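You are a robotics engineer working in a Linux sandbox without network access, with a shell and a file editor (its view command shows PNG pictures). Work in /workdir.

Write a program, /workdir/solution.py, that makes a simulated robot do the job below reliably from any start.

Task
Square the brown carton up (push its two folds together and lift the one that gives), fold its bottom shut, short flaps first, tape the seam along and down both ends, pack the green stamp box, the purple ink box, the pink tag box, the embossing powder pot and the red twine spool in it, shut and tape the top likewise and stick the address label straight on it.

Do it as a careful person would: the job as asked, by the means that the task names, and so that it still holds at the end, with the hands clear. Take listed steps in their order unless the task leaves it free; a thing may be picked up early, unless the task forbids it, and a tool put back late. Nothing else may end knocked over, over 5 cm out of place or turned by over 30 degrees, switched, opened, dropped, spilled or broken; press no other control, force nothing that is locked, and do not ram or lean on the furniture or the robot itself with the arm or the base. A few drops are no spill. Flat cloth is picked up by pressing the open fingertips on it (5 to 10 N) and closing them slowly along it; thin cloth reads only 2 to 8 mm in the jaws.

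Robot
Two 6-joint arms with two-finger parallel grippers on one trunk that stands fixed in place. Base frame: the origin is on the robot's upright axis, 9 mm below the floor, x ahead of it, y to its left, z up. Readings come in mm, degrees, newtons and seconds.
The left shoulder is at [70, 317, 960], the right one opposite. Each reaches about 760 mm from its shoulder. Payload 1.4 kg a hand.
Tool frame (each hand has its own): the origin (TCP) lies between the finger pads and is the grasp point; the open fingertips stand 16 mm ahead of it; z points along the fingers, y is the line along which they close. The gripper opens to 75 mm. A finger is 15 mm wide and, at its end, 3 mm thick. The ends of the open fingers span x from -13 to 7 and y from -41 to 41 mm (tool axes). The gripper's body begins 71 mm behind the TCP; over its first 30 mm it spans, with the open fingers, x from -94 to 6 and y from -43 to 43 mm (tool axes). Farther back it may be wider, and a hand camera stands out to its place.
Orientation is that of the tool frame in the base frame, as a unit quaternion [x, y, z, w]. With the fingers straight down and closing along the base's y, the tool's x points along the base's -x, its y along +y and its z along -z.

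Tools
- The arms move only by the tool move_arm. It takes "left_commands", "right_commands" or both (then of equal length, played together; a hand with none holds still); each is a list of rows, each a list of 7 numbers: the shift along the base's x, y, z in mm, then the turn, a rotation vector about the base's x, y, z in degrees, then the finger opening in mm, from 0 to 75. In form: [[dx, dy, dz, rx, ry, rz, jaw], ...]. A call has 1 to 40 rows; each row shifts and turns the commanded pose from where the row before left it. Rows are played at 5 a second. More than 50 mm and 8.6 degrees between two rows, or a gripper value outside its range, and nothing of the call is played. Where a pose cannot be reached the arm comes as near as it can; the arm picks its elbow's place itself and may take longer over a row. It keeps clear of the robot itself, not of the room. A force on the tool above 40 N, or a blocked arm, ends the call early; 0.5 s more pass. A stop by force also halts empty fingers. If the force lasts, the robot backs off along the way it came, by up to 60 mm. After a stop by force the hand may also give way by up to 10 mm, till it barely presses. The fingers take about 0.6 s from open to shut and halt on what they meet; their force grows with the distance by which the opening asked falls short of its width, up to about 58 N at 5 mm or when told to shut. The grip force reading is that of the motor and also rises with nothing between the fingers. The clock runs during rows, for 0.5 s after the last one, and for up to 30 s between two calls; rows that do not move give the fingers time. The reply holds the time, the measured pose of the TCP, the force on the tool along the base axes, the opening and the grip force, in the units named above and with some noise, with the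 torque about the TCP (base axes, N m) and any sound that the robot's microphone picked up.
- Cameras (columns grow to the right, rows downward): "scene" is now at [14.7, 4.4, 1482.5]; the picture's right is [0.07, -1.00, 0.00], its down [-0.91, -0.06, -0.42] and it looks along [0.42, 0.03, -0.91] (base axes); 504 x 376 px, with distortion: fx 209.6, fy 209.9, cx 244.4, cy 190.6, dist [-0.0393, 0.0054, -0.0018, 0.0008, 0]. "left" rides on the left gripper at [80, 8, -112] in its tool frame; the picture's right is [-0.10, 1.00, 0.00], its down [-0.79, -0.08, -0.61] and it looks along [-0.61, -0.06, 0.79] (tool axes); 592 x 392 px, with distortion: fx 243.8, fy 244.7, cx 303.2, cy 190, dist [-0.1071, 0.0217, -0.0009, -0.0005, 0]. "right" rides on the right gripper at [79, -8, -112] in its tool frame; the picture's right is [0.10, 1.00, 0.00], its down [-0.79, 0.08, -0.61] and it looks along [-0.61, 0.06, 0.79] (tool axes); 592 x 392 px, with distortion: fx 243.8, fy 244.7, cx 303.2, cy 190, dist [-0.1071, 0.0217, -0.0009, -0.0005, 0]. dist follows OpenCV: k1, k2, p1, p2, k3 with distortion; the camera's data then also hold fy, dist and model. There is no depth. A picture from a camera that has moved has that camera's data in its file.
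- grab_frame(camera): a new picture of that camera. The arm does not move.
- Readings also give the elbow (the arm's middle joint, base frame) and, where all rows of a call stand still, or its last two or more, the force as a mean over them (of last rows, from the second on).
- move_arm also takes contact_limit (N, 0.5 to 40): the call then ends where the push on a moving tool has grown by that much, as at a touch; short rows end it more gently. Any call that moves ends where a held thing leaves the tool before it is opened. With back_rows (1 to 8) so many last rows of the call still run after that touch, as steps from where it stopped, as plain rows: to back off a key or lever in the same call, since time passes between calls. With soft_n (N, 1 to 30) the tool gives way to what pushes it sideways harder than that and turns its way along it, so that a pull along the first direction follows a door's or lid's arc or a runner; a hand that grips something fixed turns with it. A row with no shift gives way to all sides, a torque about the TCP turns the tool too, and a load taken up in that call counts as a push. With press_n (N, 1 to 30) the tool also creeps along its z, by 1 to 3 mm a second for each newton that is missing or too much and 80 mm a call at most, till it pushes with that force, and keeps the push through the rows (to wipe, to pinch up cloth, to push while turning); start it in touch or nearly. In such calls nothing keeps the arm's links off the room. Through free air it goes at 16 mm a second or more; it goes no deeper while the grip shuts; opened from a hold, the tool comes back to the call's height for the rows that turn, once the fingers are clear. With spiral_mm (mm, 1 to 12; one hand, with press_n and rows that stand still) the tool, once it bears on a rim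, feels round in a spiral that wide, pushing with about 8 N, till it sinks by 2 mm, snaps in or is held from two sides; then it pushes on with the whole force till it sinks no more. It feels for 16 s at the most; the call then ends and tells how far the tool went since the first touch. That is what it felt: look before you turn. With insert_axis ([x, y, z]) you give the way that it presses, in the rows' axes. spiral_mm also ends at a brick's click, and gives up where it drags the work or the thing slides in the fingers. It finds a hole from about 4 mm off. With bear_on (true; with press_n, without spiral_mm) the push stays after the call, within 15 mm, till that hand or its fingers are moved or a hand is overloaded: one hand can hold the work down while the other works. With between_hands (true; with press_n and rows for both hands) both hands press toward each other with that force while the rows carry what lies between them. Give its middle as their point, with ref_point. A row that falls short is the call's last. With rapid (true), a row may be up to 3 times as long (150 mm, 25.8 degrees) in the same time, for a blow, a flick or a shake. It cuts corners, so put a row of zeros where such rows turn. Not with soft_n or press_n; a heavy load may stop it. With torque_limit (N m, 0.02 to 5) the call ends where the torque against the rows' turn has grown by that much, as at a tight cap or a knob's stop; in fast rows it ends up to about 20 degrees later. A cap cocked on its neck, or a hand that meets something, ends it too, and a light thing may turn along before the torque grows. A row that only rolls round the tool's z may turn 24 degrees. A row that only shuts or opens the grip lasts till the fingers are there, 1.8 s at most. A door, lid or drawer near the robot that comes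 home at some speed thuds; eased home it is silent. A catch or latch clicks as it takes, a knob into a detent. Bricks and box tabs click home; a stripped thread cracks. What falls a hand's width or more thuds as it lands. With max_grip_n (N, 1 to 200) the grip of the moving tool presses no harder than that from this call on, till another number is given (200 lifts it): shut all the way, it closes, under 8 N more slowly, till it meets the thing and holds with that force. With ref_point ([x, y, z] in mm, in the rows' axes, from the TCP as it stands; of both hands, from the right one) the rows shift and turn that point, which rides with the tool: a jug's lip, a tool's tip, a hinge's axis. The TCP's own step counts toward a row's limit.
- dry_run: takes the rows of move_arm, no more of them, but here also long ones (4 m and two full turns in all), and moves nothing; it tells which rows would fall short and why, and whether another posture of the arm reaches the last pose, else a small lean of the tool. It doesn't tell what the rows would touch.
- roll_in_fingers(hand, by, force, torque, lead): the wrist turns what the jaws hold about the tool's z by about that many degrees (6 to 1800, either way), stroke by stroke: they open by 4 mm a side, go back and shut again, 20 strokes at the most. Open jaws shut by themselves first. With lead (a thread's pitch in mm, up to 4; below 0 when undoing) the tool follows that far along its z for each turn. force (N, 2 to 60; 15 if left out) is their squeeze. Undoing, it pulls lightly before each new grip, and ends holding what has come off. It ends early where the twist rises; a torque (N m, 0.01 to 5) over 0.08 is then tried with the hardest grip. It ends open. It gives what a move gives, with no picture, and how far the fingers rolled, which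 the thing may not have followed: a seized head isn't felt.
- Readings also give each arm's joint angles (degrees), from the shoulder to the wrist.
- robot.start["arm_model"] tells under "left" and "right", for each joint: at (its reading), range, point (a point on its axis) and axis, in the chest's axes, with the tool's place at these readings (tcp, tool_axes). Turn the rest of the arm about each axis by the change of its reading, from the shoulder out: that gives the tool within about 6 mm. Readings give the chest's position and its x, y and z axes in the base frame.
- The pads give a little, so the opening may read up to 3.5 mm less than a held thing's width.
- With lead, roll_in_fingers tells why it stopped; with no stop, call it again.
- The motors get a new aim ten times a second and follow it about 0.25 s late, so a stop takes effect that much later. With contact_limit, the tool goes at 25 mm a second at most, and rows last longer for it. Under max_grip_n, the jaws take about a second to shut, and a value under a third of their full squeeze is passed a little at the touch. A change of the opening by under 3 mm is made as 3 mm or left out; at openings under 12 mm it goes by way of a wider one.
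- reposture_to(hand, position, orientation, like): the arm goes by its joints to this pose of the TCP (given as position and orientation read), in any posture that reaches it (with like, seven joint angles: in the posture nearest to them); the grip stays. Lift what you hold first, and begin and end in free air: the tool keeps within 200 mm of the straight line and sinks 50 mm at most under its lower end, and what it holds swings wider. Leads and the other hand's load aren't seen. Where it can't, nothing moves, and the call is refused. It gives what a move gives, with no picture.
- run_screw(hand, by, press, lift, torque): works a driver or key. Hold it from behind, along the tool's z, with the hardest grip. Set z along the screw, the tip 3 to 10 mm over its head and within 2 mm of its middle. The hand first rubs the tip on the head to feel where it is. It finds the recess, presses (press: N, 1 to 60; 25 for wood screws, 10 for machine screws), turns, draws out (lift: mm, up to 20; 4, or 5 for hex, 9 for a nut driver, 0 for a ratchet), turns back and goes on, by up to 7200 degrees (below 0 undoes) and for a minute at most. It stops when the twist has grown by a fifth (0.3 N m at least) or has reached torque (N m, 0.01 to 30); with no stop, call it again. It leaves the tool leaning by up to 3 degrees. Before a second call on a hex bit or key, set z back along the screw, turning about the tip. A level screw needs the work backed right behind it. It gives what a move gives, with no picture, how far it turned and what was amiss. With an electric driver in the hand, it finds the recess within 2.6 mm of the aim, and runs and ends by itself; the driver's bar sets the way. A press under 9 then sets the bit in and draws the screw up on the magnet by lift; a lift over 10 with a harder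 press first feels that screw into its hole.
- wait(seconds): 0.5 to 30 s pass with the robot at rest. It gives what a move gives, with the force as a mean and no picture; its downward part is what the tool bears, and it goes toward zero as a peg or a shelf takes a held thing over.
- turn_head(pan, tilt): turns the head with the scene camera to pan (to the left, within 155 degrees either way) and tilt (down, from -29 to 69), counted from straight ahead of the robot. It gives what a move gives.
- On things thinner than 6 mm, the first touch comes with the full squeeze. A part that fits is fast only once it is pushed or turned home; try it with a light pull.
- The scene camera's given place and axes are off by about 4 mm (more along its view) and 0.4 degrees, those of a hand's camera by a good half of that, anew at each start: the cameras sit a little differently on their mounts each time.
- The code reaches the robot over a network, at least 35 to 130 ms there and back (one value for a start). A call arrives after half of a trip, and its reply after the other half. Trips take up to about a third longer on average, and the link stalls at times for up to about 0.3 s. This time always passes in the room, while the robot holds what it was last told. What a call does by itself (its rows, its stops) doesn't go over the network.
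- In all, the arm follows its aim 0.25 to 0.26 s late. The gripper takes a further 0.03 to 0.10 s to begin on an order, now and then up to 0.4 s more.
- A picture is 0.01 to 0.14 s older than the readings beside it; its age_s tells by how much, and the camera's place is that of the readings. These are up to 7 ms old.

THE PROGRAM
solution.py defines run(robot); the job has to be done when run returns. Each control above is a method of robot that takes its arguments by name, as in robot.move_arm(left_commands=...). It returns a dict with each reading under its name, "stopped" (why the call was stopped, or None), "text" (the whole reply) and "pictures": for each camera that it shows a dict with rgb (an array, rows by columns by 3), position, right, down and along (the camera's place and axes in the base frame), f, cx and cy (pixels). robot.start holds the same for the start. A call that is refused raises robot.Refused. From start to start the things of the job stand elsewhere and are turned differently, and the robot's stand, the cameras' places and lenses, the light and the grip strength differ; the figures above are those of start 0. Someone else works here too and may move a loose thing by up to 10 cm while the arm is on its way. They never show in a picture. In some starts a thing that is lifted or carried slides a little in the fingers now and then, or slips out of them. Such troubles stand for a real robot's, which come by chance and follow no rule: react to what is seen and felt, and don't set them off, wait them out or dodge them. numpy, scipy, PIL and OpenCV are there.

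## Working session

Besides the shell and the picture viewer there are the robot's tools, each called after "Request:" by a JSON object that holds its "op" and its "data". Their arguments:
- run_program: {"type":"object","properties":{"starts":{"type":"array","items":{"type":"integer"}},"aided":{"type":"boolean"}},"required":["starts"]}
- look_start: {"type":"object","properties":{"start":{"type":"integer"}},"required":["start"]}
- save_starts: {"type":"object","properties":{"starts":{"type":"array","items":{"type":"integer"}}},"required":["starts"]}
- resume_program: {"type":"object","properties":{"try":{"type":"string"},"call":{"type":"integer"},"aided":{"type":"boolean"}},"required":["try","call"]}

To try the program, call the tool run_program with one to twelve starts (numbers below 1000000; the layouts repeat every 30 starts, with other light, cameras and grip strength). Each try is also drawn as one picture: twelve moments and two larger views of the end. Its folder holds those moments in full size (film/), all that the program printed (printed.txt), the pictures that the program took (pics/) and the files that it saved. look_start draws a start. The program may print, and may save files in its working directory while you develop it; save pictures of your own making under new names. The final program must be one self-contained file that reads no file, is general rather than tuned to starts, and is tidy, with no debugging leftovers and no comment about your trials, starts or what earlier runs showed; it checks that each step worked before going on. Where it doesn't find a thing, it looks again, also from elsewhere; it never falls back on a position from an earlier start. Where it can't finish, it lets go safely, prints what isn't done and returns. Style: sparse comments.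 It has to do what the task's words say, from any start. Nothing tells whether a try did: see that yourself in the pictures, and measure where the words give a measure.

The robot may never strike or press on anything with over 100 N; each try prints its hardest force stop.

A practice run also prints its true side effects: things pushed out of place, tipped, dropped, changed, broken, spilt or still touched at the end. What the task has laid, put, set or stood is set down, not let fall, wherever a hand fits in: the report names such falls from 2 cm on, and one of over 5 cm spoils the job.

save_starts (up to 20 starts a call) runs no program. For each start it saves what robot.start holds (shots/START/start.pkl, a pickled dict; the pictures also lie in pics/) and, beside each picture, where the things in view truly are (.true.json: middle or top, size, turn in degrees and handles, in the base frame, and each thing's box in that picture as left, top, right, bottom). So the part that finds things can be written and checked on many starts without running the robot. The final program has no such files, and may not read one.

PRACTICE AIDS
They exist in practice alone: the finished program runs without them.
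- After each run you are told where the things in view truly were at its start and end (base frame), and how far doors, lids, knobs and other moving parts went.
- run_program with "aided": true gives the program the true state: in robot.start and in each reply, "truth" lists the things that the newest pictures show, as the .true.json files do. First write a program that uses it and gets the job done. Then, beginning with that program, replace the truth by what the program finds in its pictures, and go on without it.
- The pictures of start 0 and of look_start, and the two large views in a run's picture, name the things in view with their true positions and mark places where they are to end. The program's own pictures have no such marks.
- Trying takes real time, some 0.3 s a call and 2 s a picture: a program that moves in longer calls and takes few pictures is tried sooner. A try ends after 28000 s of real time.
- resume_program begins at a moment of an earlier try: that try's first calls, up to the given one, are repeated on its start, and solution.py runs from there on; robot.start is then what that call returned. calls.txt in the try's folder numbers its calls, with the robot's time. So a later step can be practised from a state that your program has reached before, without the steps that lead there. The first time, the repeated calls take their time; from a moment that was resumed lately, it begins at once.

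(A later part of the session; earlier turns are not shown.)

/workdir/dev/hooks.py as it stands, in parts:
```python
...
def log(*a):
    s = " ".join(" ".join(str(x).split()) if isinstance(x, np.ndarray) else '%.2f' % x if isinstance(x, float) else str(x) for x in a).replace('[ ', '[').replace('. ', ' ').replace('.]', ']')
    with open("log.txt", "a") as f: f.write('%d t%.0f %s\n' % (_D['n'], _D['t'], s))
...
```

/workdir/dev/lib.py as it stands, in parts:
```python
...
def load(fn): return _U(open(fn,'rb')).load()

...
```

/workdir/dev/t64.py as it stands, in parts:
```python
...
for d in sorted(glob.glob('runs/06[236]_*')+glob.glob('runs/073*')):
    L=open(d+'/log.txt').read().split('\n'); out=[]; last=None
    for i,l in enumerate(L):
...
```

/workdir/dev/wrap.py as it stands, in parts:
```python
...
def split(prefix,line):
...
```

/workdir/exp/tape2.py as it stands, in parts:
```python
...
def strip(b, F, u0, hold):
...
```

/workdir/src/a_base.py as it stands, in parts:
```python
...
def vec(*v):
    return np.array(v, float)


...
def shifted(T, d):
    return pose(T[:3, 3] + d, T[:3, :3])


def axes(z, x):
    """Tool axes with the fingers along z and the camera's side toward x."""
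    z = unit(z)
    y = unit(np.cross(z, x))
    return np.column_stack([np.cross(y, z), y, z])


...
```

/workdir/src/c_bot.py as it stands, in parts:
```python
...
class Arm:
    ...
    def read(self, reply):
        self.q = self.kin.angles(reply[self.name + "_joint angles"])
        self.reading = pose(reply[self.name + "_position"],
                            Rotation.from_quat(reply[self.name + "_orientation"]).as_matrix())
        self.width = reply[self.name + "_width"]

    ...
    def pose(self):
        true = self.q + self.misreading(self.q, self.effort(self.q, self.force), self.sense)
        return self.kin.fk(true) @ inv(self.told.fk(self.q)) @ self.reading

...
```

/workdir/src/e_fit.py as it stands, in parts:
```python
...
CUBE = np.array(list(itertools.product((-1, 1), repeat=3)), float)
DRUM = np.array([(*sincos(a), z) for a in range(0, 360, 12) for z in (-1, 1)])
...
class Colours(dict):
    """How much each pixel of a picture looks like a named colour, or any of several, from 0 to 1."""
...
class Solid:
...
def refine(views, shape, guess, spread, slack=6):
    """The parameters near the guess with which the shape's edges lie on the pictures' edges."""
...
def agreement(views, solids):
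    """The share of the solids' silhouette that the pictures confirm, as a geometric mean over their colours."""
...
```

View /workdir/v/m.png

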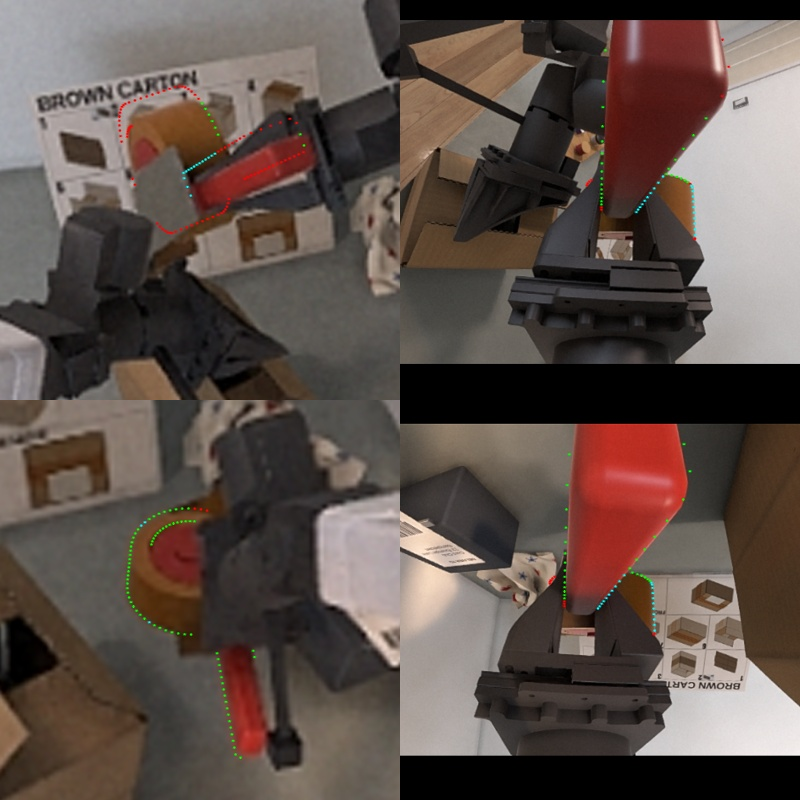

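```bash
cd /workdir && cat src/e_fit.py; grep -n -A32 "^def tape_gun" src/f_things.py
```

```text
# ---------------------------------------------------------------- fitting shapes to pictures

HUES = {"brown": (33, 20, 0.19), "amber": (37, 16, 0.72), "gold": (51, 9, 0.35), "red": (2, 15, 0.6),
        "green": (95, 32, 0.2), "purple": (-87, 24, 0.2), "pink": (-37, 31, 0.14)}
CUBE = np.array(list(itertools.product((-1, 1), repeat=3)), float)
DRUM = np.array([(*sincos(a), z) for a in range(0, 360, 12) for z in (-1, 1)])


def ramp(x, width):
    return np.clip(0.5 + x / width, 0, 1)


def grid(*ranges):
    return np.array(list(itertools.product(*ranges)), float)


def lookup(image, pixels, method=cv2.INTER_LINEAR):
    flat = np.float32(pixels).reshape(len(pixels), -1, 2)
    found = cv2.remap(image, flat, None, method, borderMode=cv2.BORDER_REPLICATE)
    return found.reshape(pixels.shape[:-1] + image.shape[2:])


class Colours(dict):
    """How much each pixel of a picture looks like a named colour, or any of several, from 0 to 1."""

    def __init__(self, rgb):
        self.log = np.log(cv2.GaussianBlur(np.float32(rgb), (0, 0), 0.7) + 4)
        red, green, blue = np.moveaxis(self.log, -1, 0)
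        chroma, light = red - (green + blue) / 2 + 0.866j * (green - blue), self.log.mean(-1)
        grey = (abs(chroma - 0.05) < 0.25) & (light >= np.percentile(light, 40))
        if grey.any():
            chroma -= np.median(chroma[grey].real) + 1j * np.median(chroma[grey].imag)
            light -= np.median(light[grey])
        self.hue, self.strength, self.light = np.angle(chroma, deg=True), abs(chroma), light

    def __missing__(self, name):
        if " " in name:
            image = np.max([self[part] for part in name.split()], 0)
        elif name == "wood":
            image = self["brown"] * ramp(self.light + 0.35, 0.9)
        elif name == "black":
            image = ramp(-1.1 - self.light, 0.6)
        elif name in HUES:
            hue, width, strength = HUES[name]
            image = ramp(width - abs(self.hue - hue), 10) * ramp(self.strength - strength, 0.14)
        else:
            shade = ramp(self.light + 0.05, 1.1) if name == "white" else ramp(-0.55 - self.light, 0.6)
            image = ramp(0.29 - self.strength, 0.15) * shade
        self[name] = np.float32(image)
        return self[name]


class Solid:
    def __init__(self, T, centre, size, colour="brown", form=CUBE):
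        self.pose, self.half, self.colour, self.form = T @ pose(centre), vec(*size) / 2, colour, form
        self.corners = apply(self.pose, form * self.half)

    def entry(self, eye, points):
        """How far along each line from the eye to a point the solid begins; infinite if it is missed."""
        back = inv(self.pose)
        half = self.half * (1 if self.form is CUBE else vec(0.85, 0.85, 1))
        origin, way = apply(back, eye), (points - eye) @ back[:3, :3].T + 1e-9
        near, far = ((-np.sign(way) * half - origin) / way).max(-1), ((np.sign(way) * half - origin) / way).min(-1)
        return np.where((near < far) & (far > 0), near, np.inf)

    def gap(self, balls):
        local = abs(apply(inv(self.pose), balls[..., :3]))
        if self.form is DRUM:
            local[..., 0], local[..., 1] = norm(local[..., :2]), 0
        outside = local - self.half
        return norm(np.maximum(outside, 0)) + np.minimum(outside.max(-1), 0) - balls[..., 3]


class Outline:
    """Points on the visible edges of some solids, and the edges that a picture has across each of them."""

    def __init__(self, view, solids, reach=None, only=None):
        self.view = view
        corners, rows, first = np.vstack([solid.corners for solid in solids]), [], 0
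        local = (corners - view.eye) @ axes(corners.mean(0) - view.eye, X + Y)
        flat = np.float32(500 * local[:, :2] / np.maximum(local[:, 2:], 1))
        for k, solid in enumerate(solids):
            hull = first + cv2.convexHull(flat[first:first + len(solid.corners)], returnPoints=False)[:, 0]
            first += len(solid.corners)
            for a, b in zip(hull, np.roll(hull, -1)) if solid.colour and only in (None, k) else ():
                n = round(norm(corners[a] - corners[b]) / np.clip(solid.half.max() / 10, 3, 7))
                rows += [(k, a, b, 2 * i + 1, 2 * n) for i in range(n)]
        owner, a, b, share, whole = np.array(rows, int).reshape(-1, 5).T
        edge = corners[b] - corners[a]
        points = corners[a] + edge * (share / whole)[:, None]
        outward = np.cross(edge, points - view.eye)
        outward /= norm(outward)[:, None]
        inner = np.zeros(len(points), bool)
        seen = view.sees(points) if reach else ~inner
        for k, solid in enumerate(solids):
            seen &= (owner == k) | (solid.entry(view.eye, points + 0.3 * outward) > 1)
            alike = np.array([other.colour == solid.colour for other in solids])[owner]
            inner |= alike & np.isfinite(solid.entry(view.eye, points + 6 * outward))
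        self.ends, self.share = (a[seen], b[seen]), (share / whole)[seen, None]
        self.outward, self.inner, self.owner, self.points = outward[seen], inner[seen], owner[seen], points[seen]
        if reach:
            self.pixel = norm(self.points - view.eye) / view.K[0, 0]
            self.offsets = np.linspace(-1, 1, 81) * (reach + 3 * self.pixel[:, None])
            self.strength = self.edges(solids, edge[seen] / norm(edge[seen])[:, None]) if seen.any() else self.offsets

    def edges(self, solids, along):
        view = self.view
        centre = view.project(self.points)[:, None]
        across, along = (view.project(self.points + way)[:, None] - centre for way in (self.outward, along))
        line = centre + self.offsets[..., None] * across
        across, along = across / norm(across)[..., None], along / norm(along)[..., None]
        steps = [side * lookup(view.colours.log, line + 0.7 * side * across + shift * along, cv2.INTER_CUBIC)
                 for side in (-1, 1) for shift in (-1.2, 0, 1.2)]
        contrast = norm(sum(steps)) / 3
        sharp = contrast * np.exp(lookup(view.colours.light, line))
        peak = np.pad((sharp[:, 1:-1] > sharp[:, :-2]) & (sharp[:, 1:-1] >= sharp[:, 2:]), ((0, 0), (1, 1)))
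        likely = np.zeros(contrast.shape)
        least = vec(*[0.5 if solid.colour == "wood" else 0.1 for solid in solids])[self.owner, None]
        for k in set(self.owner):
            own, image = self.owner == k, view.colours[solids[k].colour]
            likely[own] = lookup(image, (line - 2 * across)[own]) - lookup(image, (line + 2 * across)[own])
        likely = np.where(self.inner[:, None], 0.7 * (1 - abs(likely)), np.clip(1.5 * likely, least, 1))
        return peak * likely * contrast ** 2 / (contrast ** 2 + 0.1 ** 2)

    def shift(self, solids):
        corners = np.vstack([solid.corners for solid in solids])
        points = (1 - self.share) * corners[self.ends[0]] + self.share * corners[self.ends[1]]
        return dot(points - self.points, self.outward)

    def support(self, slack=1.5):
        return (self.strength * np.exp(-0.5 * (self.offsets / (slack + 0.6 * self.pixel[:, None])) ** 2)).max(1)


def refine(views, shape, guess, spread, slack=6):
    """The parameters near the guess with which the shape's edges lie on the pictures' edges."""
    guess, spread = vec(*guess), vec(*spread) + 1e-6
    values = guess.copy()
    for slacks in ((slack, slack, slack * 0.7, slack * 0.5),
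                   (slack * 0.5, slack * 0.35, slack * 0.25, 1), (1, 0.8, 0.8)):
        solids = shape(values)
        outlines = [Outline(view, solids, 2.5 * slacks[0]) for view in views]
        nudged = [shape(values + 0.1 * step) for step in np.eye(len(values))]
        slopes = 10 * np.array([np.concatenate([o.shift(moved) for o in outlines]) for moved in nudged]).T
        offsets, strength, pixel = (np.concatenate([getattr(o, name) for o in outlines])
                                    for name in ("offsets", "strength", "pixel"))
        change = 0 * values
        for wide in slacks:
            variance = wide ** 2 + (0.5 * pixel) ** 2
            pull = strength * np.exp(-0.5 * (offsets - (slopes @ change)[:, None]) ** 2 / variance[:, None])
            total = pull.sum(1)
            weighted = slopes.T * (0.2 * total / (total + 0.3) / variance)
            change = np.linalg.solve(weighted @ slopes + np.diag(spread ** -2),
                                     weighted @ (dot(pull, offsets) / (total + 1e-9)) + (guess - values) / spread ** 2)
        values = values + change
    return values


def agreement(views, solids):
    """The share of the solids' silhouette that the pictures confirm, as a geometric mean over their colours."""
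    outlines = [Outline(view, solids, 4) for view in views]
    support = np.concatenate([o.support()[~o.inner] for o in outlines])
    colours = np.array([solids[k].colour for o in outlines for k in o.owner[~o.inner]], str)
    shares = [support[colours == c].sum() / (np.sum(colours == c) + 6) for c in {solid.colour for solid in solids} if c]
    return np.prod(shares) ** (1 / len(shares))


class Thing:
    """Something whose place is kept as values (x, y, z, yaw and more) and found again in pictures."""

    def __init__(self, name, parts, values, step, period=180, need=0.4, toppled=()):
        self.name, self.values, self.step, self.need = name, vec(*values), step, need
        self.lies, self.lost = [(parts, period)] + [(shape, period or 360) for shape in toppled], False
        self.lay(0)

    def lay(self, lie):
        self.lie, (self.parts, self.period) = lie, self.lies[lie]
        self.spread = vec(10, 10, 3, 6 if self.period else 0)

    def shape(self, values):
        return self.parts(frame(*values[:4]))

    @property
    def frame(self):
        return frame(*self.values[:4])

    @property
    def solids(self):
        return self.shape(self.values)

    bulk = solids

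    @property
    def corners(self):
        return np.vstack([solid.corners for solid in self.parts(np.eye(4))])

    def moved(self, x, y, yaw):
        return self.values + np.pad([x, y, 0, yaw], (0, len(self.values) - 4))

    def contrast(self, view, solids, shifts):
        """For each shift, how much more the solids' colours show just inside their silhouette than just outside."""
        outline, shares = Outline(view, solids), []
        for colour in {solid.colour for solid in solids} - {None}:
            own = np.flatnonzero(np.array([solid.colour == colour for solid in solids])[outline.owner] & ~outline.inner)
            own = own[::1 + len(own) // 60]
            if len(own):
                image = np.where(view.clear, view.colours[colour], np.float32(np.nan))
                points = shifts[:, None] + outline.points[own]
                inside, outside = (lookup(image, view.project(points + d * outline.outward[own]))
                                   for d in (-0.7 * self.step, 0.7 * self.step))
                shares.append(np.nan_to_num(inside * (1 - 0.7 * outside), nan=min(self.need - 0.05, 0.25)).mean(1))
        return np.prod(shares, 0) ** (1 / max(len(shares), 1))

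    def candidates(self, views, reach, turn):
        steps = self.step * np.arange(-(reach // self.step), reach // self.step + 1)
        shifts = grid(steps, steps, [0])
        radius = max(norm(solid.corners[:, :2] - self.values[:2]).max() for solid in self.solids)
        turn = min(turn, self.period / 2)
        yaws = np.linspace(-turn, turn, 1 + 2 * math.ceil(turn * radius / (90 * self.step)))
        scores = np.array([sum(self.contrast(view, self.shape(self.moved(0, 0, yaw)), shifts) for view in views)
                           for yaw in yaws])
        yield self.values
        for _ in range(3):
            i, j = np.unravel_index(scores.argmax(), scores.shape)
            yield self.moved(*shifts[j, :2], yaws[i])
            scores[max(i - 1, 0):i + 2, norm(shifts - shifts[j]) < 1.5 * self.step] = -1

    def fit(self, views, reach=110, turn=40):
        """Looks for it near where it was; False, and nothing changed, if the pictures don't show it."""
        fits = [refine(views, self.shape, guess, self.spread, self.step / 2)
                for guess in self.candidates(views, reach, turn)]
        self.score, best = max((agreement(views, self.shape(values)), i) for i, values in enumerate(fits))
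        if self.score > self.need:
            self.values = fits[best]
        return self.score > self.need

    def fit_anyhow(self, views, reach):
        """Looks for it turned any way and on any of its sides."""
        before, found = (self.lie, self.values), {}
        for lie in range(len(self.lies)):
            self.lay(lie)
            self.values = before[1]
            if self.fit(views, reach, 180):
                found[self.score - 0.08 * bool(lie)] = lie, self.values
        self.score = max(found, default=0)
        lie, self.values = found.get(self.score, before)
        self.lay(lie)
        self.lost &= not found
        return bool(found)


67:def tape_gun(place):
68-    return Thing("tape gun", gun_shape, place, 10, 360,
69-                 toppled=[partial(toppled, gun_shape, rest) for rest in GUN_RESTS[1:]])
70-
71-
72-def goods(place):
73-    """In the order of packing."""
74-    def box(name, *size):
75-        sides = [partial(plain_box_shape, vec(*size)[order], name.split()[0])
76-                 for order in ([0, 2, 1], [1, 2, 0], [0, 1, 2])]
77-        return Thing(name, partial(box_shape, size, name.split()[0]), place, 6, toppled=sides)
78-
79-    def drum(name, shape, need):
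80-        return Thing(name, shape, place, 5, 0, need, [partial(toppled, shape, rest) for rest in DRUM_RESTS])
81-
82-    return [box("purple ink box", 70, 38, 26), box("pink tag box", 62, 42, 22),
83-            drum("embossing powder pot", pot_shape, 0.4), drum("red twine spool", spool_shape, 0.25),
84-            box("green stamp box", 66, 46, 30)]
85-
86-
87-class Carton(Thing):
88-    """The squared carton. Its x runs along the seam; its upper flaps are those at +x, +y, -x and -y."""
89-
90-    def __init__(self, place, lying=True, bottom_shut=False):
91-        super().__init__("carton", None, (*place, 0, 0, 0, 0), 12, need=0.27)
92-        self.lying, self.bottom_shut, self.table = lying, bottom_shut, place[2]
93-
94-    def shape(self, values):
95-        foot = 4 if self.bottom_shut else FLAP
96-        height = HALF_WIDTH * sincos(values[4])[1] + BOARD / 2 if self.lying else HALF_HEIGHT + foot
97-        T, skew = frame(*values[:4]) @ pose(height * Z, rot(X, -90 * self.lying)), rot(Z, values[4])
98-        flaps, rest = [], []
99-        for i, angle in enumerate(values[5:]):
```

```bash
cd /workdir && cat dev/lib.py | head -40; cat src/d_calib.py; cat > dev/t80.py <<'EOF'
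exec(open('/workdir/dev/lib.py').read())
import glob,sys,multiprocessing as mp
def one(d):
    out=[]
    for f in sorted(glob.glob(d+'/g*.pkl')):
        solids,views=load(f)
        if len(solids)<3 or not any(s.colour=='amber' for s in solids): continue
        v=views[0]; v.colours=Colours(v.rgb); v.clear=np.ones(v.rgb.shape[:2],bool)
        def shape(e): return [Solid(shifted(s.pose,e),0*Z,2*s.half,s.colour,DRUM if len(s.form)>8 else CUBE) for s in solids]
        c=[s for s in solids if s.colour=='amber'][0].pose[:3,3]
        R=axes(c-v.eye,-Y)
        best=max(((agreement([v],shape(e)),tuple(e)) for e in (refine([v],shape,R@vec(a,b,0),vec(8,8,8),7) for a,b in ((0,0),(10,0),(-10,0),(0,10),(0,-10)))))
        out.append((int(f[-7:-4]),c,best[0],R.T@vec(*best[1])))
    return d,out
if __name__=='__main__':
    ds=sorted(glob.glob('runs/094_*')+glob.glob('runs/088_*')+glob.glob('runs/085_*'))
    res=[one(d) for d in ds[int(sys.argv[1])::4]]
    for d,out in res: print(d[5:], ' | '.join('%d:%d,%d'%(c[2],e[0],e[1]) for n,c,s,e in out))
EOF
nproc; for i in 0 1 2 3; do OMP_NUM_THREADS=1 python3 dev/t80.py $i > /tmp/t80_$i.txt 2>&1 & done; wait; cat /tmp/t80_?.txt | sort | cut -c1-260
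```

```text
import glob,pickle,json,sys,os,time
for _f in sorted(glob.glob('/workdir/src/*.py')): exec(compile(open(_f).read(),_f,'exec'))
np.set_printoptions(precision=1,suppress=True,linewidth=220)
def start_of(n): return pickle.load(open(f'/workdir/shots/{n%30}/start.pkl','rb'))
def truth_of(n): return {t['name']:t for c in ('scene','left','right') for t in json.load(open(f'/workdir/shots/{n%30}/pics/000_{c}.true.json'))['things']}
class _R: pass
def load047(n,sel=None):
    start,data=pickle.load(open(f'/workdir/runs/047_start{n}/cal.pkl','rb'))
    r=_R(); r.start=dict(start,pictures=start_of(n)['pictures']); bot=Bot(r); views=[]; truth={}
    for i,d in enumerate(data):
        k=(i-3)//2
        for t in d['truth']: truth[t['name']]=t
        if sel is not None and 0<=k<20 and k not in sel: continue
        for a in bot.arms: a.__dict__.update(d['arms'][a.name])
        v=View(bot,d['cam'],d['pic']); v.k=k; v.truth={t['name']:t for t in d['truth']}; views.append(v)
    return bot,views,truth
S047=[1,3,7,8,12,16,22,25]
def cal047(n):
    bot,views,truth=load047(n); fn=f'/workdir/dev/cache/e{n}.pkl'
    if not os.path.exists(fn):
        global sightings
        _s=sightings; sightings=lambda v: pickle.load(open(f'/workdir/dev/cache/s{n}.pkl','rb'))
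        pickle.dump(calibrate(bot,views),open(fn,'wb')); sightings=_s
    r=pickle.load(open(fn,'rb')); apply_errors(bot,views,r[0]); bot.marks=r[3]
    return bot,views,truth
def crop(v,p,r,size=300,im=None):
    c=v.project(vec(*p)); h=r*v.K[0,0]/norm(vec(*p)-v.eye)*1.15; s=size/2/h
    M=np.array([[s,0,size/2-s*c[0]],[0,s,size/2-s*c[1]]])
    return cv2.warpAffine(np.ascontiguousarray(v.rgb[...,::-1]) if im is None else im,M,(size,size),flags=cv2.INTER_CUBIC),M
def mont(ims,cols,fn='/workdir/v/m.png'):
    ims=list(ims)+[0*ims[0]]*(-len(ims)%cols)
    cv2.imwrite(fn,np.vstack([np.hstack(ims[i:i+cols]) for i in range(0,len(ims),cols)]))
def overlay(v,solids,p,r,size=450):
    im,M=crop(v,p,r,size); o=Outline(v,solids,4)
    if len(o.points):
      for u,i,s in zip(v.project(o.points)@M[:,:2].T+M[:,2],o.inner,o.support()):
        cv2.circle(im,tuple((u*16).astype(int)),16,(255,255,0) if i else (0,255,0) if s>.3 else (0,0,255),-1,cv2.LINE_AA,4)
    return im
def oldview(f,bot=[]):
    if not bot: r=_R(); r.start=start_of(9); bot.append(Bot(r))
# ---------------------------------------------------------------- self-calibration

HAND_CAMERA_ERROR = vec(2, 2, 3, 0.2, 0.2, 0.2)
HEAD_CAMERA_ERROR = vec(3, 3, 5, 0.4, 0.4, 0.4)
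JOINT_ERROR = vec(0.4, 0.4, 0.4, 2.5, 2, 2.2)
STAND_ERROR = vec(10, 4, 3, 0.5, 0.5, 0.01)


def camera_pose(picture):
    R = np.column_stack([picture["right"], picture["down"], picture["along"]])
    return pose(picture["position"], Rotation.from_matrix(R).as_matrix())


class View:
    """A picture, with the camera's place and the part of it that the robot hides."""

    def __init__(self, bot, name, picture):
        self.rgb, self.dist = picture["rgb"], np.array(picture["dist"], float)
        self.K = np.array([[picture["f"], 0, picture["cx"]], [0, picture["fy"], picture["cy"]], [0, 0, 1]])
        self.told = camera_pose(picture)
        self.bot, self.arm = bot, getattr(bot, name, None)
        if self.arm:
            self.q = self.arm.told.solve(self.told @ inv(self.arm.camera))[0]
            self.seat = inv(self.arm.told.fk(self.q)) @ self.told
            self.sense, self.effort = self.arm.sense, self.arm.effort(self.q, self.arm.force)
        self.place()
        self.balls = np.vstack([arm.balls(bare=True) for arm in bot.arms])

    def place(self, scatter=0):
        arm = self.arm
        if arm:
            self.true_q = self.q + arm.misreading(self.q, self.effort, self.sense) + scatter
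            self.pose = arm.kin.fk(self.true_q) @ self.seat @ arm.mount
        else:
            self.pose = self.told @ self.bot.mount
        self.eye = self.pose[:3, 3]

    def project(self, points):
        """Pixels; points behind the camera or far to its side land outside the picture."""
        c = (points - self.eye) @ self.pose[:3, :3]
        depth = np.maximum(c[..., 2], norm(c[..., :2]) / 2.2)
        x, y = c[..., 0] / depth, c[..., 1] / depth
        k1, k2, p1, p2, k3 = self.dist
        r2 = x * x + y * y
        k = 1 + r2 * (k1 + r2 * (k2 + r2 * k3)) + 2 * (p1 * y + p2 * x)
        return np.stack([x * k + p2 * r2, y * k + p1 * r2], -1) * self.K.diagonal()[:2] + self.K[:2, 2]

    def straighten(self, pixels):
        pixels = np.array(pixels, float).reshape(-1, 1, 2)
        return cv2.undistortPointsIter(pixels, self.K, self.dist, None, None, (3, 30, 1e-8))[:, 0]

    def rays(self, pixels):
        xy = self.straighten(pixels)
        rays = np.c_[xy, np.ones(len(xy))] @ self.pose[:3, :3].T
        return rays / norm(rays)[:, None]

    @cached_property
    def colours(self):
        return Colours(self.rgb)

    @cached_property
    def clear(self):
        height, width = self.rgb.shape[:2]
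        free = self.sees(self.eye + 1500 * self.rays(grid(range(2, height, 4), range(2, width, 4))[:, ::-1]))
        return cv2.resize(np.uint8(free).reshape(len(range(2, height, 4)), -1), (width, height)) > 0

    def sees(self, points, border=4):
        pixels = self.project(points)
        inside = ((pixels > border) & (pixels < np.array(self.rgb.shape[1::-1]) - 1 - border)).all(-1)
        rays, centres = points - self.eye, self.balls[:, :3] - self.eye
        length = norm(rays)[..., None]
        along = rays / length @ centres.T
        in_line = dot(centres, centres) - along ** 2 < (self.balls[:, 3] + 1) ** 2
        return inside & ~(in_line & (along < length - 8) & (along > 45)).any(-1)


def features(view):
    sift = cv2.SIFT_create(nfeatures=1300, contrastThreshold=0.018, enable_precise_upscale=True)
    keys, marks = sift.detectAndCompute(cv2.cvtColor(view.rgb, cv2.COLOR_RGB2GRAY), None)
    if len(keys) < 10:
        return np.zeros((0, 2)), np.zeros((0, 128))
    pixels = [key.pt for key in keys]
    free = view.sees(view.eye + 1500 * view.rays(pixels))
    return view.straighten(pixels)[free], np.sqrt(marks / marks.sum(1, keepdims=True))[free]


def sightings(views):
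    """Rows of (landmark, view, x, y) for the features that three views or more share."""
    found = [features(view) for view in views]
    spots = np.vstack([np.c_[np.full(len(xy), i), xy] for i, (xy, _) in enumerate(found)])
    spots, ids = np.unique(spots, axis=0, return_inverse=True)
    ids = np.split(ids.ravel(), np.cumsum([len(xy) for xy, _ in found]))
    links = []
    for i, j in itertools.combinations(range(len(views)), 2):
        if min(len(ids[i]), len(ids[j])) < 12 or norm(views[i].eye - views[j].eye) < 40:
            continue
        distance = 1 - found[i][1] @ found[j][1].T
        best, nearest = distance.argmin(1), np.partition(distance, 1, axis=1)
        a = np.flatnonzero((distance.argmin(0)[best] == np.arange(len(best))) & (nearest[:, 0] < 0.66 * nearest[:, 1]))
        if len(a) >= 12:
            _, fits = cv2.findEssentialMat(found[i][0][a], found[j][0][best[a]],
                                           np.eye(3), cv2.USAC_MAGSAC, 0.999, 0.005)
            if fits is not None and fits.sum() >= 11:
                links.append(np.c_[ids[i][a], ids[j][best[a]]][fits[:, 0] > 0])
    if not links:
        raise Failed("the cameras see nothing in common")
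    links = np.vstack(links).T
    group = connected_components(coo_matrix((np.ones(links.shape[1]), tuple(links)), (len(spots),) * 2))[1]
    size = np.bincount(group)
    distinct = np.bincount(np.unique(np.c_[group, spots[:, 0]], axis=0)[:, 0].astype(int))
    keep = ((size >= 3) & (size == distinct))[group]
    return np.unique(group[keep], return_inverse=True)[1], spots[keep, 0].astype(int), spots[keep, 1:]


def summed(index, values, count):
    total = np.zeros((count,) + values.shape[1:])
    np.add.at(total, index, values)
    return total


def apply_errors(bot, views, errors):
    """Sets the errors in the robot's model; gives each camera's pose and how it moves with them."""
    rows, owners = errors.reshape(-1, 6), (*bot.arms, bot)
    for owner, error in zip(owners, rows):
        owner.mount = pose(error[:3], from_rotvec(error[3:]))
    for arm, offset, stand in zip(bot.arms, rows[3:5], rows[5:7]):
        arm.offset, arm.kin.base, arm.kin.stand = offset, arm.told.base + stand[:3], from_rotvec(stand[3:])
    slopes = np.zeros((len(views), len(rows), 6, 6))
    for i, view in enumerate(views):
        view.place(rows[7 + i])
        owner = owners.index(view.arm or bot)
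        slopes[i, owner] = np.kron(np.eye(2), view.pose[:3, :3])
        if view.arm:
            _, points, dirs, _ = view.arm.kin.chain(view.true_q)
            slopes[i, [3 + owner, 7 + i]] = np.c_[np.radians(np.cross(dirs, view.eye - points)), dirs].T
            slopes[i, 5 + owner] = np.eye(6)
            slopes[i, 5 + owner, :3, 3:] = np.radians(np.cross(np.eye(3), view.eye - points[0])).T
    return np.array([view.pose for view in views]), slopes.transpose(0, 2, 1, 3).reshape(6 * len(views), -1)


def calibrate(bot, views):
    """Bundle adjustment of the joints' and the camera mounts' errors."""
    mark, seen_by, xy = sightings(views)
    marks, count, focal = mark.max() + 1, len(views), 245
    spread = np.r_[HAND_CAMERA_ERROR, HAND_CAMERA_ERROR, HEAD_CAMERA_ERROR, JOINT_ERROR, JOINT_ERROR,
                   STAND_ERROR, STAND_ERROR, [0.06] * (6 * count)]
    errors = np.zeros(len(spread))
    T = apply_errors(bot, views, errors)[0][seen_by]
    rays = np.einsum("nij,nj->ni", T[:, :3, :3], np.c_[xy, np.ones(len(xy))])
    rays /= norm(rays)[:, None]
    across = 1.001 * np.eye(3) - rays[:, :, None] * rays[:, None]
    points = np.linalg.solve(summed(mark, across, marks),
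                             summed(mark, across @ (T[:, :3, 3] + 500 * rays)[..., None], marks))[..., 0]
    for step in range(18):
        T, slopes = apply_errors(bot, views, errors)
        R, reach = T[seen_by, :3, :3], points[mark] - T[seen_by, :3, 3]
        c = np.einsum("nji,nj->ni", R, reach)
        depth = np.maximum(c[:, 2:], 30)
        miss = focal * (c[:, :2] / depth - xy)
        scale = max(0.6, 20 * 0.7 ** step)
        weight = 2 * (c[:, 2] > 30) / (scale ** 2 + dot(miss, miss))
        by_point = (focal / depth)[:, None] * np.swapaxes(R[:, :, :2] - R[:, :, 2:] * (c[:, :2] / depth)[:, None], 1, 2)
        J = np.concatenate([by_point, -by_point, np.radians(np.cross(by_point, reach[:, None])), miss[..., None]], 2)
        H = weight[:, None, None] * np.swapaxes(J, 1, 2) @ J
        of_point, of_view = summed(mark, H[:, :3], marks), summed(seen_by, H[:, 3:9], count)
        V = np.linalg.inv(of_point[:, :, :3] * (1 + 1e-4 * np.eye(3)) + 1e-6 * np.eye(3))
        W, WV = np.zeros((2, count, 6, marks, 3))
        W[seen_by, :, mark], WV[seen_by, :, mark] = H[:, 3:9, :3], H[:, 3:9, :3] @ V[mark]
        W, WV = W.reshape(6 * count, -1), WV.reshape(6 * count, -1)
        reduced = block_diag(*of_view[:, :, 3:9]) - WV @ W.T
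        pull = of_view[:, :, 9].ravel() - WV @ of_point[:, :, 9].ravel()
        change = -np.linalg.solve(slopes.T @ reduced @ slopes + np.diag(spread ** -2),
                                  slopes.T @ pull + errors / spread ** 2)
        errors = errors + change
        points -= np.einsum("mij,mj->mi", V, of_point[:, :, 9] + (slopes @ change @ W).reshape(-1, 3))
    apply_errors(bot, views, errors)
    log("  sightings", np.sum(norm(miss) < 1.5), len(miss))
    if np.sum(norm(miss) < 1.5) < max(300, len(miss) / 2):
        raise Failed("the cameras do not agree with each other")


2
085_start137 883:1,0 | 1152:1,0 | 1037:0,0 | 856:1,0 | 887:4,-1 | 1102:0,0 | 1035:0,0 | 858:1,0 | 886:2,0 | 1081:0,0 | 965:0,0 | 858:1,0 | 883:2,0 | 1030:0,0 | 961:0,0 | 855:1,0
085_start138 871:0,0 | 855:0,0 | 876:0,0 | 1143:0,0 | 1030:0,0 | 856:0,0 | 876:0,0 | 1093:0,1 | 1028:0,0 | 856:0,0 | 872:0,0 | 1072:0,0 | 956:0,0 | 856:0,0 | 876:0,0 | 1020:0,0 | 952:0,0 | 854:0,0
085_start139 867:0,0 | 1131:0,0 | 1022:0,0 | 841:0,0 | 863:0,0 | 1084:0,0 | 1019:0,0 | 838:0,0 | 864:0,0 | 1066:0,2 | 951:0,0 | 846:1,0 | 866:0,0 | 1011:0,0 | 948:0,0 | 845:0,0
085_start140 865:1,0 | 1133:0,0 | 1021:0,0 | 843:0,0 | 867:0,0 | 1086:0,0 | 1019:0,0 | 843:1,0 | 868:1,0 | 1059:0,0 | 948:0,0 | 847:1,0 | 864:1,0 | 1011:0,0 | 946:0,0 | 844:1,-1
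085_start141 884:0,0 | 1151:0,1 | 1033:0,0 | 858:0,1 | 885:0,1 | 1099:0,0 | 1033:0,0 | 857:0,0 | 884:0,0 | 1079:0,0 | 963:0,0 | 856:0,0 | 883:0,0 | 1025:0,1 | 960:0,0 | 857:0,1
085_start142 884:0,0 | 1152:0,0 | 1034:0,0 | 857:0,0 | 879:1,0 | 1101:0,0 | 1038:0,0 | 858:0,0 | 883:0,0 | 1082:0,0 | 965:0,0 | 860:0,0 | 883:0,0 | 1031:0,0 | 965:0,0 | 856:1,0
085_start143 881:0,0 | 1151:0,0 | 1031:0,0 | 858:0,0 | 882:1,0 | 1099:0,0 | 1032:0,0 | 858:0,0 | 882:0,0 | 1079:0,0 | 961:0,0 | 860:0,0 | 885:0,0 | 1023:0,0 | 961:0,0 | 857:0,0
085_start144 868:0,0 | 1143:4,3 | 1028:0,0 | 854:0,0 | 872:1,0 | 1096:0,0 | 1030:0,0 | 854:0,0 | 870:0,0 | 1078:2,2 | 952:0,0 | 854:0,0 | 870:0,0 | 1025:0,0 | 961:0,0 | 857:0,0
085_start145 865:0,0 | 1133:1,4 | 1023:0,0 | 850:0,0 | 865:0,0 | 1086:0,0 | 1021:0,0 | 845:1,0 | 867:0,0 | 1065:2,1 | 953:1,0 | 846:0,0 | 869:1,0 | 1015:0,0 | 951:0,0 | 848:0,0
085_start146 865:0,0 | 1142:0,0 | 1025:0,0 | 846:0,0 | 865:0,0 | 1091:0,0 | 1023:0,0 | 846:0,0 | 865:0,0 | 1068:0,0 | 948:0,0 | 843:0,0 | 858:0,0 | 1020:0,0 | 954:0,0 | 842:0,0
088_start156 870:0,1 | 1136:0,0 | 1023:0,0 | 849:0,0 | 868:1,0 | 1086:0,2 | 1020:0,0 | 849:1,-1 | 864:1,0 | 1070:0,2 | 952:0,0 | 850:0,0 | 867:1,0 | 1016:0,1 | 951:0,0 | 849:0,0
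088_start157 880:0,0 | 1148:0,0 | 1034:1,2 | 861:0,0 | 881:1,0 | 1101:0,0 | 1034:0,0 | 1012:1,1 | 859:0,0 | 878:0,0 | 1072:0,0 | 966:0,0 | 863:0,0 | 880:0,0 | 1074:0,0 | 963:0,0 | 862:0,0 | 882:0,0 | 1027:0,0 | 968:0,0 | 861:0,0
094_start159 873:0,0 | 1141:0,0 | 1023:0,0 | 847:0,0 | 875:1,0 | 1090:0,0 | 1022:0,0 | 849:0,0 | 876:1,0 | 1066:0,0 | 949:1,0 | 850:1,0 | 877:1,0 | 1016:0,0 | 948:0,1 | 847:0,0
094_start160 884:1,1 | 1146:0,1 | 1035:1,0 | 856:0,0 | 882:0,0 | 1097:0,1 | 1032:0,0 | 857:0,0 | 873:0,0 | 1077:0,1 | 960:0,0 | 850:0,0 | 873:1,0 | 1026:0,1 | 955:0,0 | 851:0,0
094_start161 868:1,1 | 1140:0,0 | 1022:0,0 | 846:0,0 | 871:0,0 | 1090:0,0 | 1024:0,0 | 848:0,0 | 871:0,0 | 1070:0,0 | 956:0,0 | 851:0,0 | 869:1,0 | 1019:0,0 | 953:0,0 | 851:0,0
094_start162 867:0,0 | 1136:0,0 | 1020:0,0 | 844:0,0 | 867:0,0 | 1084:0,1 | 1019:0,0 | 843:0,0 | 864:0,0 | 1067:0,0 | 952:0,0 | 848:0,0 | 866:0,0 | 1014:0,1 | 951:0,0 | 845:0,0
094_start163 873:1,1 | 1150:6,9 | 855:0,0 | 871:1,0 | 1147:6,9 | 850:0,0 | 871:1,0 | 1145:6,7 | 854:1,0 | 870:1,0 | 1146:5,8 | 848:0,0
094_start164 875:0,0 | 1142:0,0 | 1029:0,0 | 850:0,0 | 873:1,0 | 1091:0,0 | 1027:0,0 | 852:0,0 | 875:0,0 | 1072:0,0 | 955:0,0 | 848:0,0 | 872:0,0 | 1022:0,0 | 955:1,0 | 849:0,0
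094_start165 869:0,0 | 1140:0,1 | 1022:0,0 | 849:0,0 | 871:0,0 | 1088:0,1 | 1022:1,0 | 850:0,0 | 872:1,0 | 1066:0,1 | 952:0,0 | 849:0,1 | 871:1,1 | 1015:0,1 | 949:0,0 | 848:0,0
094_start166 884:2,0 | 1149:0,0 | 1033:0,0 | 857:0,0 | 884:1,0 | 1101:0,0 | 1033:0,0 | 857:2,0 | 884:2,0 | 1079:0,0 | 960:0,0 | 852:1,0 | 886:0,0 | 1027:0,0 | 960:0,0 | 856:2,0
094_start167 880:0,0 | 1151:1,0 | 1033:0,0 | 858:0,0 | 882:1,0 | 1097:0,0 | 1031:0,0 | 857:0,0 | 880:1,0 | 1079:3,2 | 958:0,0 | 856:0,0 | 882:2,0 | 1026:0,0 | 960:0,0 | 853:0,0
094_start168 775:0,0 | 853:0,0 | 880:0,0 | 1153:0,0 | 1037:0,0 | 861:0,0 | 874:0,0 | 1101:0,0 | 1034:0,0 | 862:0,0 | 879:0,0 | 1078:0,1 | 962:0,0 | 862:0,0 | 880:0,0 | 1027:0,0 | 961:0,0 | 851:0,0
094_start169 
094_start170 872:0,0 | 1137:0,1 | 1026:0,0 | 848:-1,1 | 871:0,0 | 1089:0,1 | 1025:0,0 | 845:0,0 | 867:1,0 | 1068:0,1 | 955:0,0 | 849:0,0 | 867:0,0 | 1018:0,1 | 953:0,0 | 849:0,0
```

```bash
cd /workdir && cat > dev/t81.py <<'EOF'
exec(open('/workdir/dev/lib.py').read())
for d in sorted(glob.glob('runs/094_*')+glob.glob('runs/088_*')+glob.glob('runs/085_*')):
    L=[l for l in open(d+'/log.txt') if ' gauge ' in l]; row=[]
    for l in L:
        n=int(l.split()[0]); solids,views=load(d+'/g%03d.pkl'%n)
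        am=[s for s in solids if s.colour=='amber']
        if am and am[0].pose[2,3]>1060 and len(views)>1 and len(row)<2:
            row.append('%s q3=%d q5=%d'%(' '.join(l.split()[3:]),views[1].q[2],views[1].q[4]))
    c=[l for l in open(d+'/log.txt') if ' cal ' in l][0]
    print(d[5:8]+d[14:],' | '.join(row), c[c.index('] [')+2:].strip())
EOF
OMP_NUM_THREADS=1 python3 dev/t81.py; cat src/b_kin.py
```

```text
085137 0.44 [0.2 -1 -1 0.3 0.6 -1.2] q3=32 q5=66 | 0.50 [-0.4 -0.4 0.7 -1.8 3.7 1.3] q3=85 q5=71 [0.3 0.1 -0.3 -2.2 -1.9 -4.2]
085138 0.49 [-1 -1 2.4 1 -0.7 -0.9] q3=67 q5=59 | 0.55 [3 -0.8 1 -0.5 -0 1.9] q3=109 q5=61 [-0.6 0.4 -0.4 -1.3 2.5 0.7]
085139 0.58 [-2.2 -1 1.8 1.2 2.9 -0.6] q3=36 q5=64 | 0.56 [0.4 -0.7 0 -0.4 4.1 1.9] q3=98 q5=63 [0.3 0.1 0.1 -3.1 -1.7 2.8]
085140 0.55 [-2 -0.1 2.1 -0.3 -0.5 -0.1] q3=43 q5=61 | 0.55 [0.1 -0.1 0.8 -1.3 2.4 1.5] q3=101 q5=64 [-0 0.5 -0.3 -0.5 1.3 -6.2]
085141 0.49 [-2.5 -0.8 1.4 0.2 0.2 -0.5] q3=45 q5=65 | 0.54 [1.4 -0.3 4.2 -0.4 1.2 1 ] q3=95 q5=69 [0.1 0.2 -0.1 0.1 0.4 -2.9]
085142 0.54 [0.6 0.4 0.2 0.1 1.1 -0.4] q3=47 q5=67 | 0.58 [1.7 0.3 1.4 -1.4 0.9 2 ] q3=104 q5=65 [0.4 -0.2 0.1 -1.1 -3 2.1]
085143 0.54 [0.3 0.8 1.5 -0.5 0 0.5] q3=31 q5=55 | 0.50 [0.3 0.2 -0 -1.1 0.3 0.4] q3=99 q5=56 [-0.7 0.3 -0 -3.2 1.8 0.3]
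085144 0.27 [1 -0.9 -3.1 -0.7 -1.4 0.1] q3=41 q5=66 | 0.59 [1.5 -0.1 -0.3 -0.9 0.6 1.6] q3=100 q5=68 [0.3 0.8 -0.5 5.2 -2.8 -2.2]
085145 0.31 [-5 -1.5 5.1 -1.1 0.9 -0.9] q3=34 q5=60 | 0.60 [0.2 -1 0.1 -1.2 3.5 2.1] q3=92 q5=62 [-0.1 0.6 -0.1 4.2 0.7 1.3]
085146 0.51 [-0.8 -0.1 2.1 -0.1 -1.5 -0.6] q3=56 q5=63 | 0.57 [2.3 0.5 1.4 -1.1 0.1 1.3] q3=104 q5=65 [0.2 0.3 0.2 3.8 -1 1.3]
088156 0.59 [-3.7 -0.7 0.6 -0.3 0.5 -0.2] q3=30 q5=61 | 0.52 [2.2 -0.3 2.3 -0.4 0.2 1 ] q3=97 q5=63 [-0.2 0.1 -0 -0.8 1 -0.3]
088157 0.58 [0.6 -0.2 2.8 0.3 -1 -0.1] q3=31 q5=51 | 0.57 [-1 -0 1.4 0.5 -1.1 0.7] q3=99 q5=49 [-0.2 0.3 -0.3 -1.4 0.9 -1.5]
094159 0.47 [0.4 -0.1 -0.1 0.2 -1.5 0.2] q3=63 q5=63 | 0.56 [3 0.6 -0.3 -0.5 -0.8 1.8] q3=106 q5=67 [-0.4 0.1 -0 3.7 -0.6 0.8]
094160 0.52 [-2.5 -1.4 2 0.4 1.7 -1 ] q3=33 q5=65 | 0.52 [2.3 -0.7 1.1 -0.2 1 1 ] q3=97 q5=66 [-0.3 0.1 -0.3 -0.4 -1 -1.8]
094161 0.56 [-1.1 0.5 -0.1 -0.1 -0.6 -0.7] q3=53 q5=61 | 0.57 [0.7 -0.3 0.9 0.1 0.1 1.4] q3=102 q5=63 [-0.2 -0 0.3 -1.3 1 -1.6]
094162 0.54 [-0.3 -0.1 -0.4 -0.3 0.2 -0.5] q3=36 q5=63 | 0.56 [3.9 -1.2 1.2 -0.9 1 2.5] q3=99 q5=66 [0.1 0.6 0.6 0.6 -1.3 -0.4]
094163 0.22 [-0.5 0.2 -0.3 0.1 -0.5 -0.2] q3=26 q5=65 | 0.22 [0.9 0.3 0.7 -0 -2.7 -0 ] q3=28 q5=64 [0 0.3 -0.2 5.3 -1.3 0.1]
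094164 0.53 [-0.5 -0 1.9 0.3 -0.1 0.9] q3=41 q5=61 | 0.60 [-0.1 0.2 2.3 -0.4 -0 1.4] q3=98 q5=65 [0.2 0 -0.4 1.4 0.4 1.5]
094165 0.50 [-2.6 -1.1 0.7 1 0.2 -0.7] q3=51 q5=60 | 0.51 [1.9 -0.8 0.6 -0.5 0.9 1.6] q3=104 q5=62 [-0.7 0.5 0.1 1.5 3.5 -0.4]
094166 0.48 [-0.2 0.3 1.8 1.5 -0.6 0.2] q3=67 q5=63 | 0.57 [1.3 0.2 0.4 -0.6 0.7 1.9] q3=110 q5=67 [0.5 0.2 -0.1 3.5 -1.4 -2.5]
094167 0.39 [-1.8 -0.4 1.7 0.1 0.1 0.3] q3=31 q5=63 | 0.55 [0.9 -0.4 2.7 -1.1 1.4 2.3] q3=96 q5=67 [0.3 0.2 -0.3 -2.3 -1.9 -4.4]
094168 0.49 [0.1 -0.4 1 0.9 -0.7 -0.3] q3=64 q5=57 | 0.54 [2.5 -0.8 -0.5 -0.2 2.7 1.6] q3=105 q5=62 [-0.6 0.3 -0.4 -1.3 2.5 0.7]
094169  [0.2 -0 0.1 -3.1 -1.7 2.8]
094170 0.50 [-5.5 -2.1 4.2 0.9 1.2 -1.2] q3=33 q5=62 | 0.52 [3.2 -0.9 1.7 0.1 1.1 1.2] q3=98 q5=63 [-0 0.5 -0.3 -0.5 1.3 -5.9]
# ---------------------------------------------------------------- arm geometry

HAND_BALLS = np.array([[-44, 0, -166, 33], [-44, 0, -128, 33], [10, 4, -122, 9], [32, 6, -122, 9], [54, 8, -122, 9],
                       [84, 0, -120, 22]] + [[x, y, -86, 25] for x in (-12, -42, -72) for y in (-20, 20)], float)
FINGER_BALLS = np.array([[0, -1, 11, 5], [-4, -3, -2, 10], [-2, 0, -24, 13], [-24, 0, -26, 13],
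                         [-6, 11, -55, 18], [-38, 11, -55, 18], [-72, 11, -62, 18]], float)
ARM_RADII = np.array([36] * 5 + [44, 44] + [30] * 6 + [38, 32, 32], float)


class Kinematics:
    """A base yaw, three parallel pitch joints, then a wrist yaw and a roll whose axes meet."""

    USED = [0, 1, 3, 4, 5, 6]

    def __init__(self, start, hand):
        model = start["arm_model"][hand]
        T = pose(start["chest position"], np.array(start["chest axes"]).T)
        p, d = [], []
        for i, level in zip(self.USED, (0, 0, 90, 0, 90, 0)):
            point = np.array(model["point"][i])
            p.append(apply(T, point))
            d.append(T[:3, :3] @ model["axis"][i])
            R = rot(model["axis"][i], level - model["at"][i])
            T = T @ pose(point - R @ point, R)
        self.signs = np.sign([d[0][2], 1, 1, 1, d[4][2], d[5][0]])
        self.low, self.high = np.sort([self.angles(end) for end in np.array(model["range"]).T], 0)
        self.high[2] -= 6
        self.base, self.stand = vec(p[0][0], p[0][1], p[1][2]), np.eye(3)
        self.shoulder, self.upper, self.fore = p[1][0] - p[0][0], p[2][2] - p[1][2], p[3] - p[2]
        self.wrist = p[4][0] - p[3][0]
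        self.centre = axes(X, -Z).T @ (p[3] + self.wrist * X - apply(T, model["tcp"]))

    def angles(self, readings):
        return self.signs * (np.array(readings)[self.USED] - (0, 0, 0, 0, 90, 0))

    def chain(self, q):
        """Tool pose, a point on each joint's axis, the axes, and the forearm's root; for one posture or many."""
        q = np.asarray(q, float)[..., None]
        s, c = sincos(q[..., 0, :])
        ahead, left, up = self.stand.T
        out, side = c * ahead + s * left, c * left - s * ahead

        def pitched(deg):
            s, c = sincos(deg)
            return s * out + c * up, s * up - c * out

        shoulder = self.base + self.shoulder * out
        elbow = shoulder + self.upper * pitched(q[..., 1, :])[0]
        along, top = pitched(q[..., 1:3, :].sum(-2))
        root = elbow + self.fore[2] * top
        knuckle = root + self.fore[0] * along
        along, top = pitched(q[..., 1:4, :].sum(-2))
        wrist = knuckle + self.wrist * along
        s, c = sincos(q[..., 4, :])
        z, across = c * along + s * side, c * side - s * along
        s, c = sincos(q[..., 5, :])
        T = np.zeros(z.shape[:-1] + (4, 4))
        T[..., :3, :3] = np.stack([s * across - c * top, c * across + s * top, z], -1)
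        T[..., :3, 3] = wrist - T[..., :3, :3] @ self.centre
        T[..., 3, 3] = 1
        points = np.stack([self.base + 0 * z, shoulder, elbow, knuckle, wrist, wrist], -2)
        return T, points, np.stack([0 * z + up, side, side, side, top, z], -2), root

    def fk(self, q):
        return self.chain(q)[0]

    def torque(self, q, point, force):
        """Newton metres at the joints that make a point of the tool push with this force."""
        T, points, dirs, _ = self.chain(q)
        return dot(np.cross(apply(T, point) - points, force), dirs) / 1000

    def weight(self, q):
        """Newton metres at the joints that carry the arm itself."""
        T, points, dirs, _ = self.chain(q)
        masses = ((points[2], 15, 2), (points[3], 9, 3), (points[4], 7, 4), (apply(T, (-36, 0, -88)), 8, 6))
        return sum(dot(np.cross(p - points, w * Z), dirs) * (np.arange(6) < n) for p, w, n in masses) / 1000

    def solve(self, T):
        """Joint angles for one pose or many, and the degrees left to the nearest limit."""
        T = inv(pose(self.base, self.stand)) @ T
        x, z = T[..., :3, 0], T[..., :3, 2]
        W = T[..., :3, 3] + T[..., :3, :3] @ self.centre
        yaw = np.arctan2(W[..., 1], W[..., 0])
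        out = np.stack([np.cos(yaw), np.sin(yaw), 0 * yaw], -1)
        pitch = np.arctan2(-z[..., 2], dot(z, out))
        aside = np.arcsin(np.clip(dot(z, np.cross(Z, out)), -1, 1))
        under = -np.sin(pitch)[..., None] * out - np.cos(pitch)[..., None] * Z
        roll = np.arctan2(dot(np.cross(under, x), z), dot(under, x))
        r = dot(W, out) - self.shoulder - self.wrist * np.cos(pitch)
        h = W[..., 2] + self.wrist * np.sin(pitch)
        a, b, span = self.upper, norm(self.fore), np.hypot(r, h)
        bend = np.arccos(np.clip((span ** 2 - a * a - b * b) / (2 * a * b), -1, 1))
        shoulder = np.arctan2(r, h) - np.arctan2(b * np.sin(bend), a + b * np.cos(bend))
        elbow = bend + math.atan2(self.fore[2], self.fore[0])
        q = np.degrees(np.stack([yaw, shoulder, elbow, pitch - shoulder - elbow + np.pi / 2, aside, roll], -1))
        return q, np.minimum(np.minimum(q - self.low, self.high - q).min(-1), (a + b - span) / 1.5)

    def nearest(self, goal, point=TIP, margin=5):
        """The reachable pose most like the goal that has a point of the tool in the same place."""
        q, left = self.solve(goal)
        if left >= margin - 0.01:
            return goal
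        low, high = self.low + margin, self.high - margin
        low[2] = 34
        place = apply(goal, point)

        def miss(q):
            T = self.fk(q)
            return np.r_[apply(T, point) - place, 4 * (T - goal)[:3, :3].ravel()]

        return self.fk(least_squares(miss, np.clip(q, low + 0.1, high - 0.1), bounds=(low, high), ftol=1e-5).x)

    def balls(self, q, jaw, held=None):
        """Balls (centre and radius) that cover the arm, the hand and what it holds."""
        T, p, dirs, root = self.chain(q)
        arm = [p[..., 1, :] + s * (p[..., 2, :] - p[..., 1, :]) for s in np.linspace(0, 1, 6)]
        arm += [root + s * (p[..., 3, :] - root) for s in np.linspace(0, 1, 8)]
        arm += [p[..., 4, :] + d * dirs[..., 4, :] for d in (45, 74)]
        finger = FINGER_BALLS + (0, jaw / 2, 0, 0)
        hand = np.vstack([HAND_BALLS, finger, finger * (1, -1, 1, 1)] + ([] if held is None else [held]))
        arm = np.stack(arm, -2)
        return np.concatenate([np.concatenate([arm, 0 * arm[..., :1] + ARM_RADII[:, None]], -1), carried(T, hand)], -2)
```

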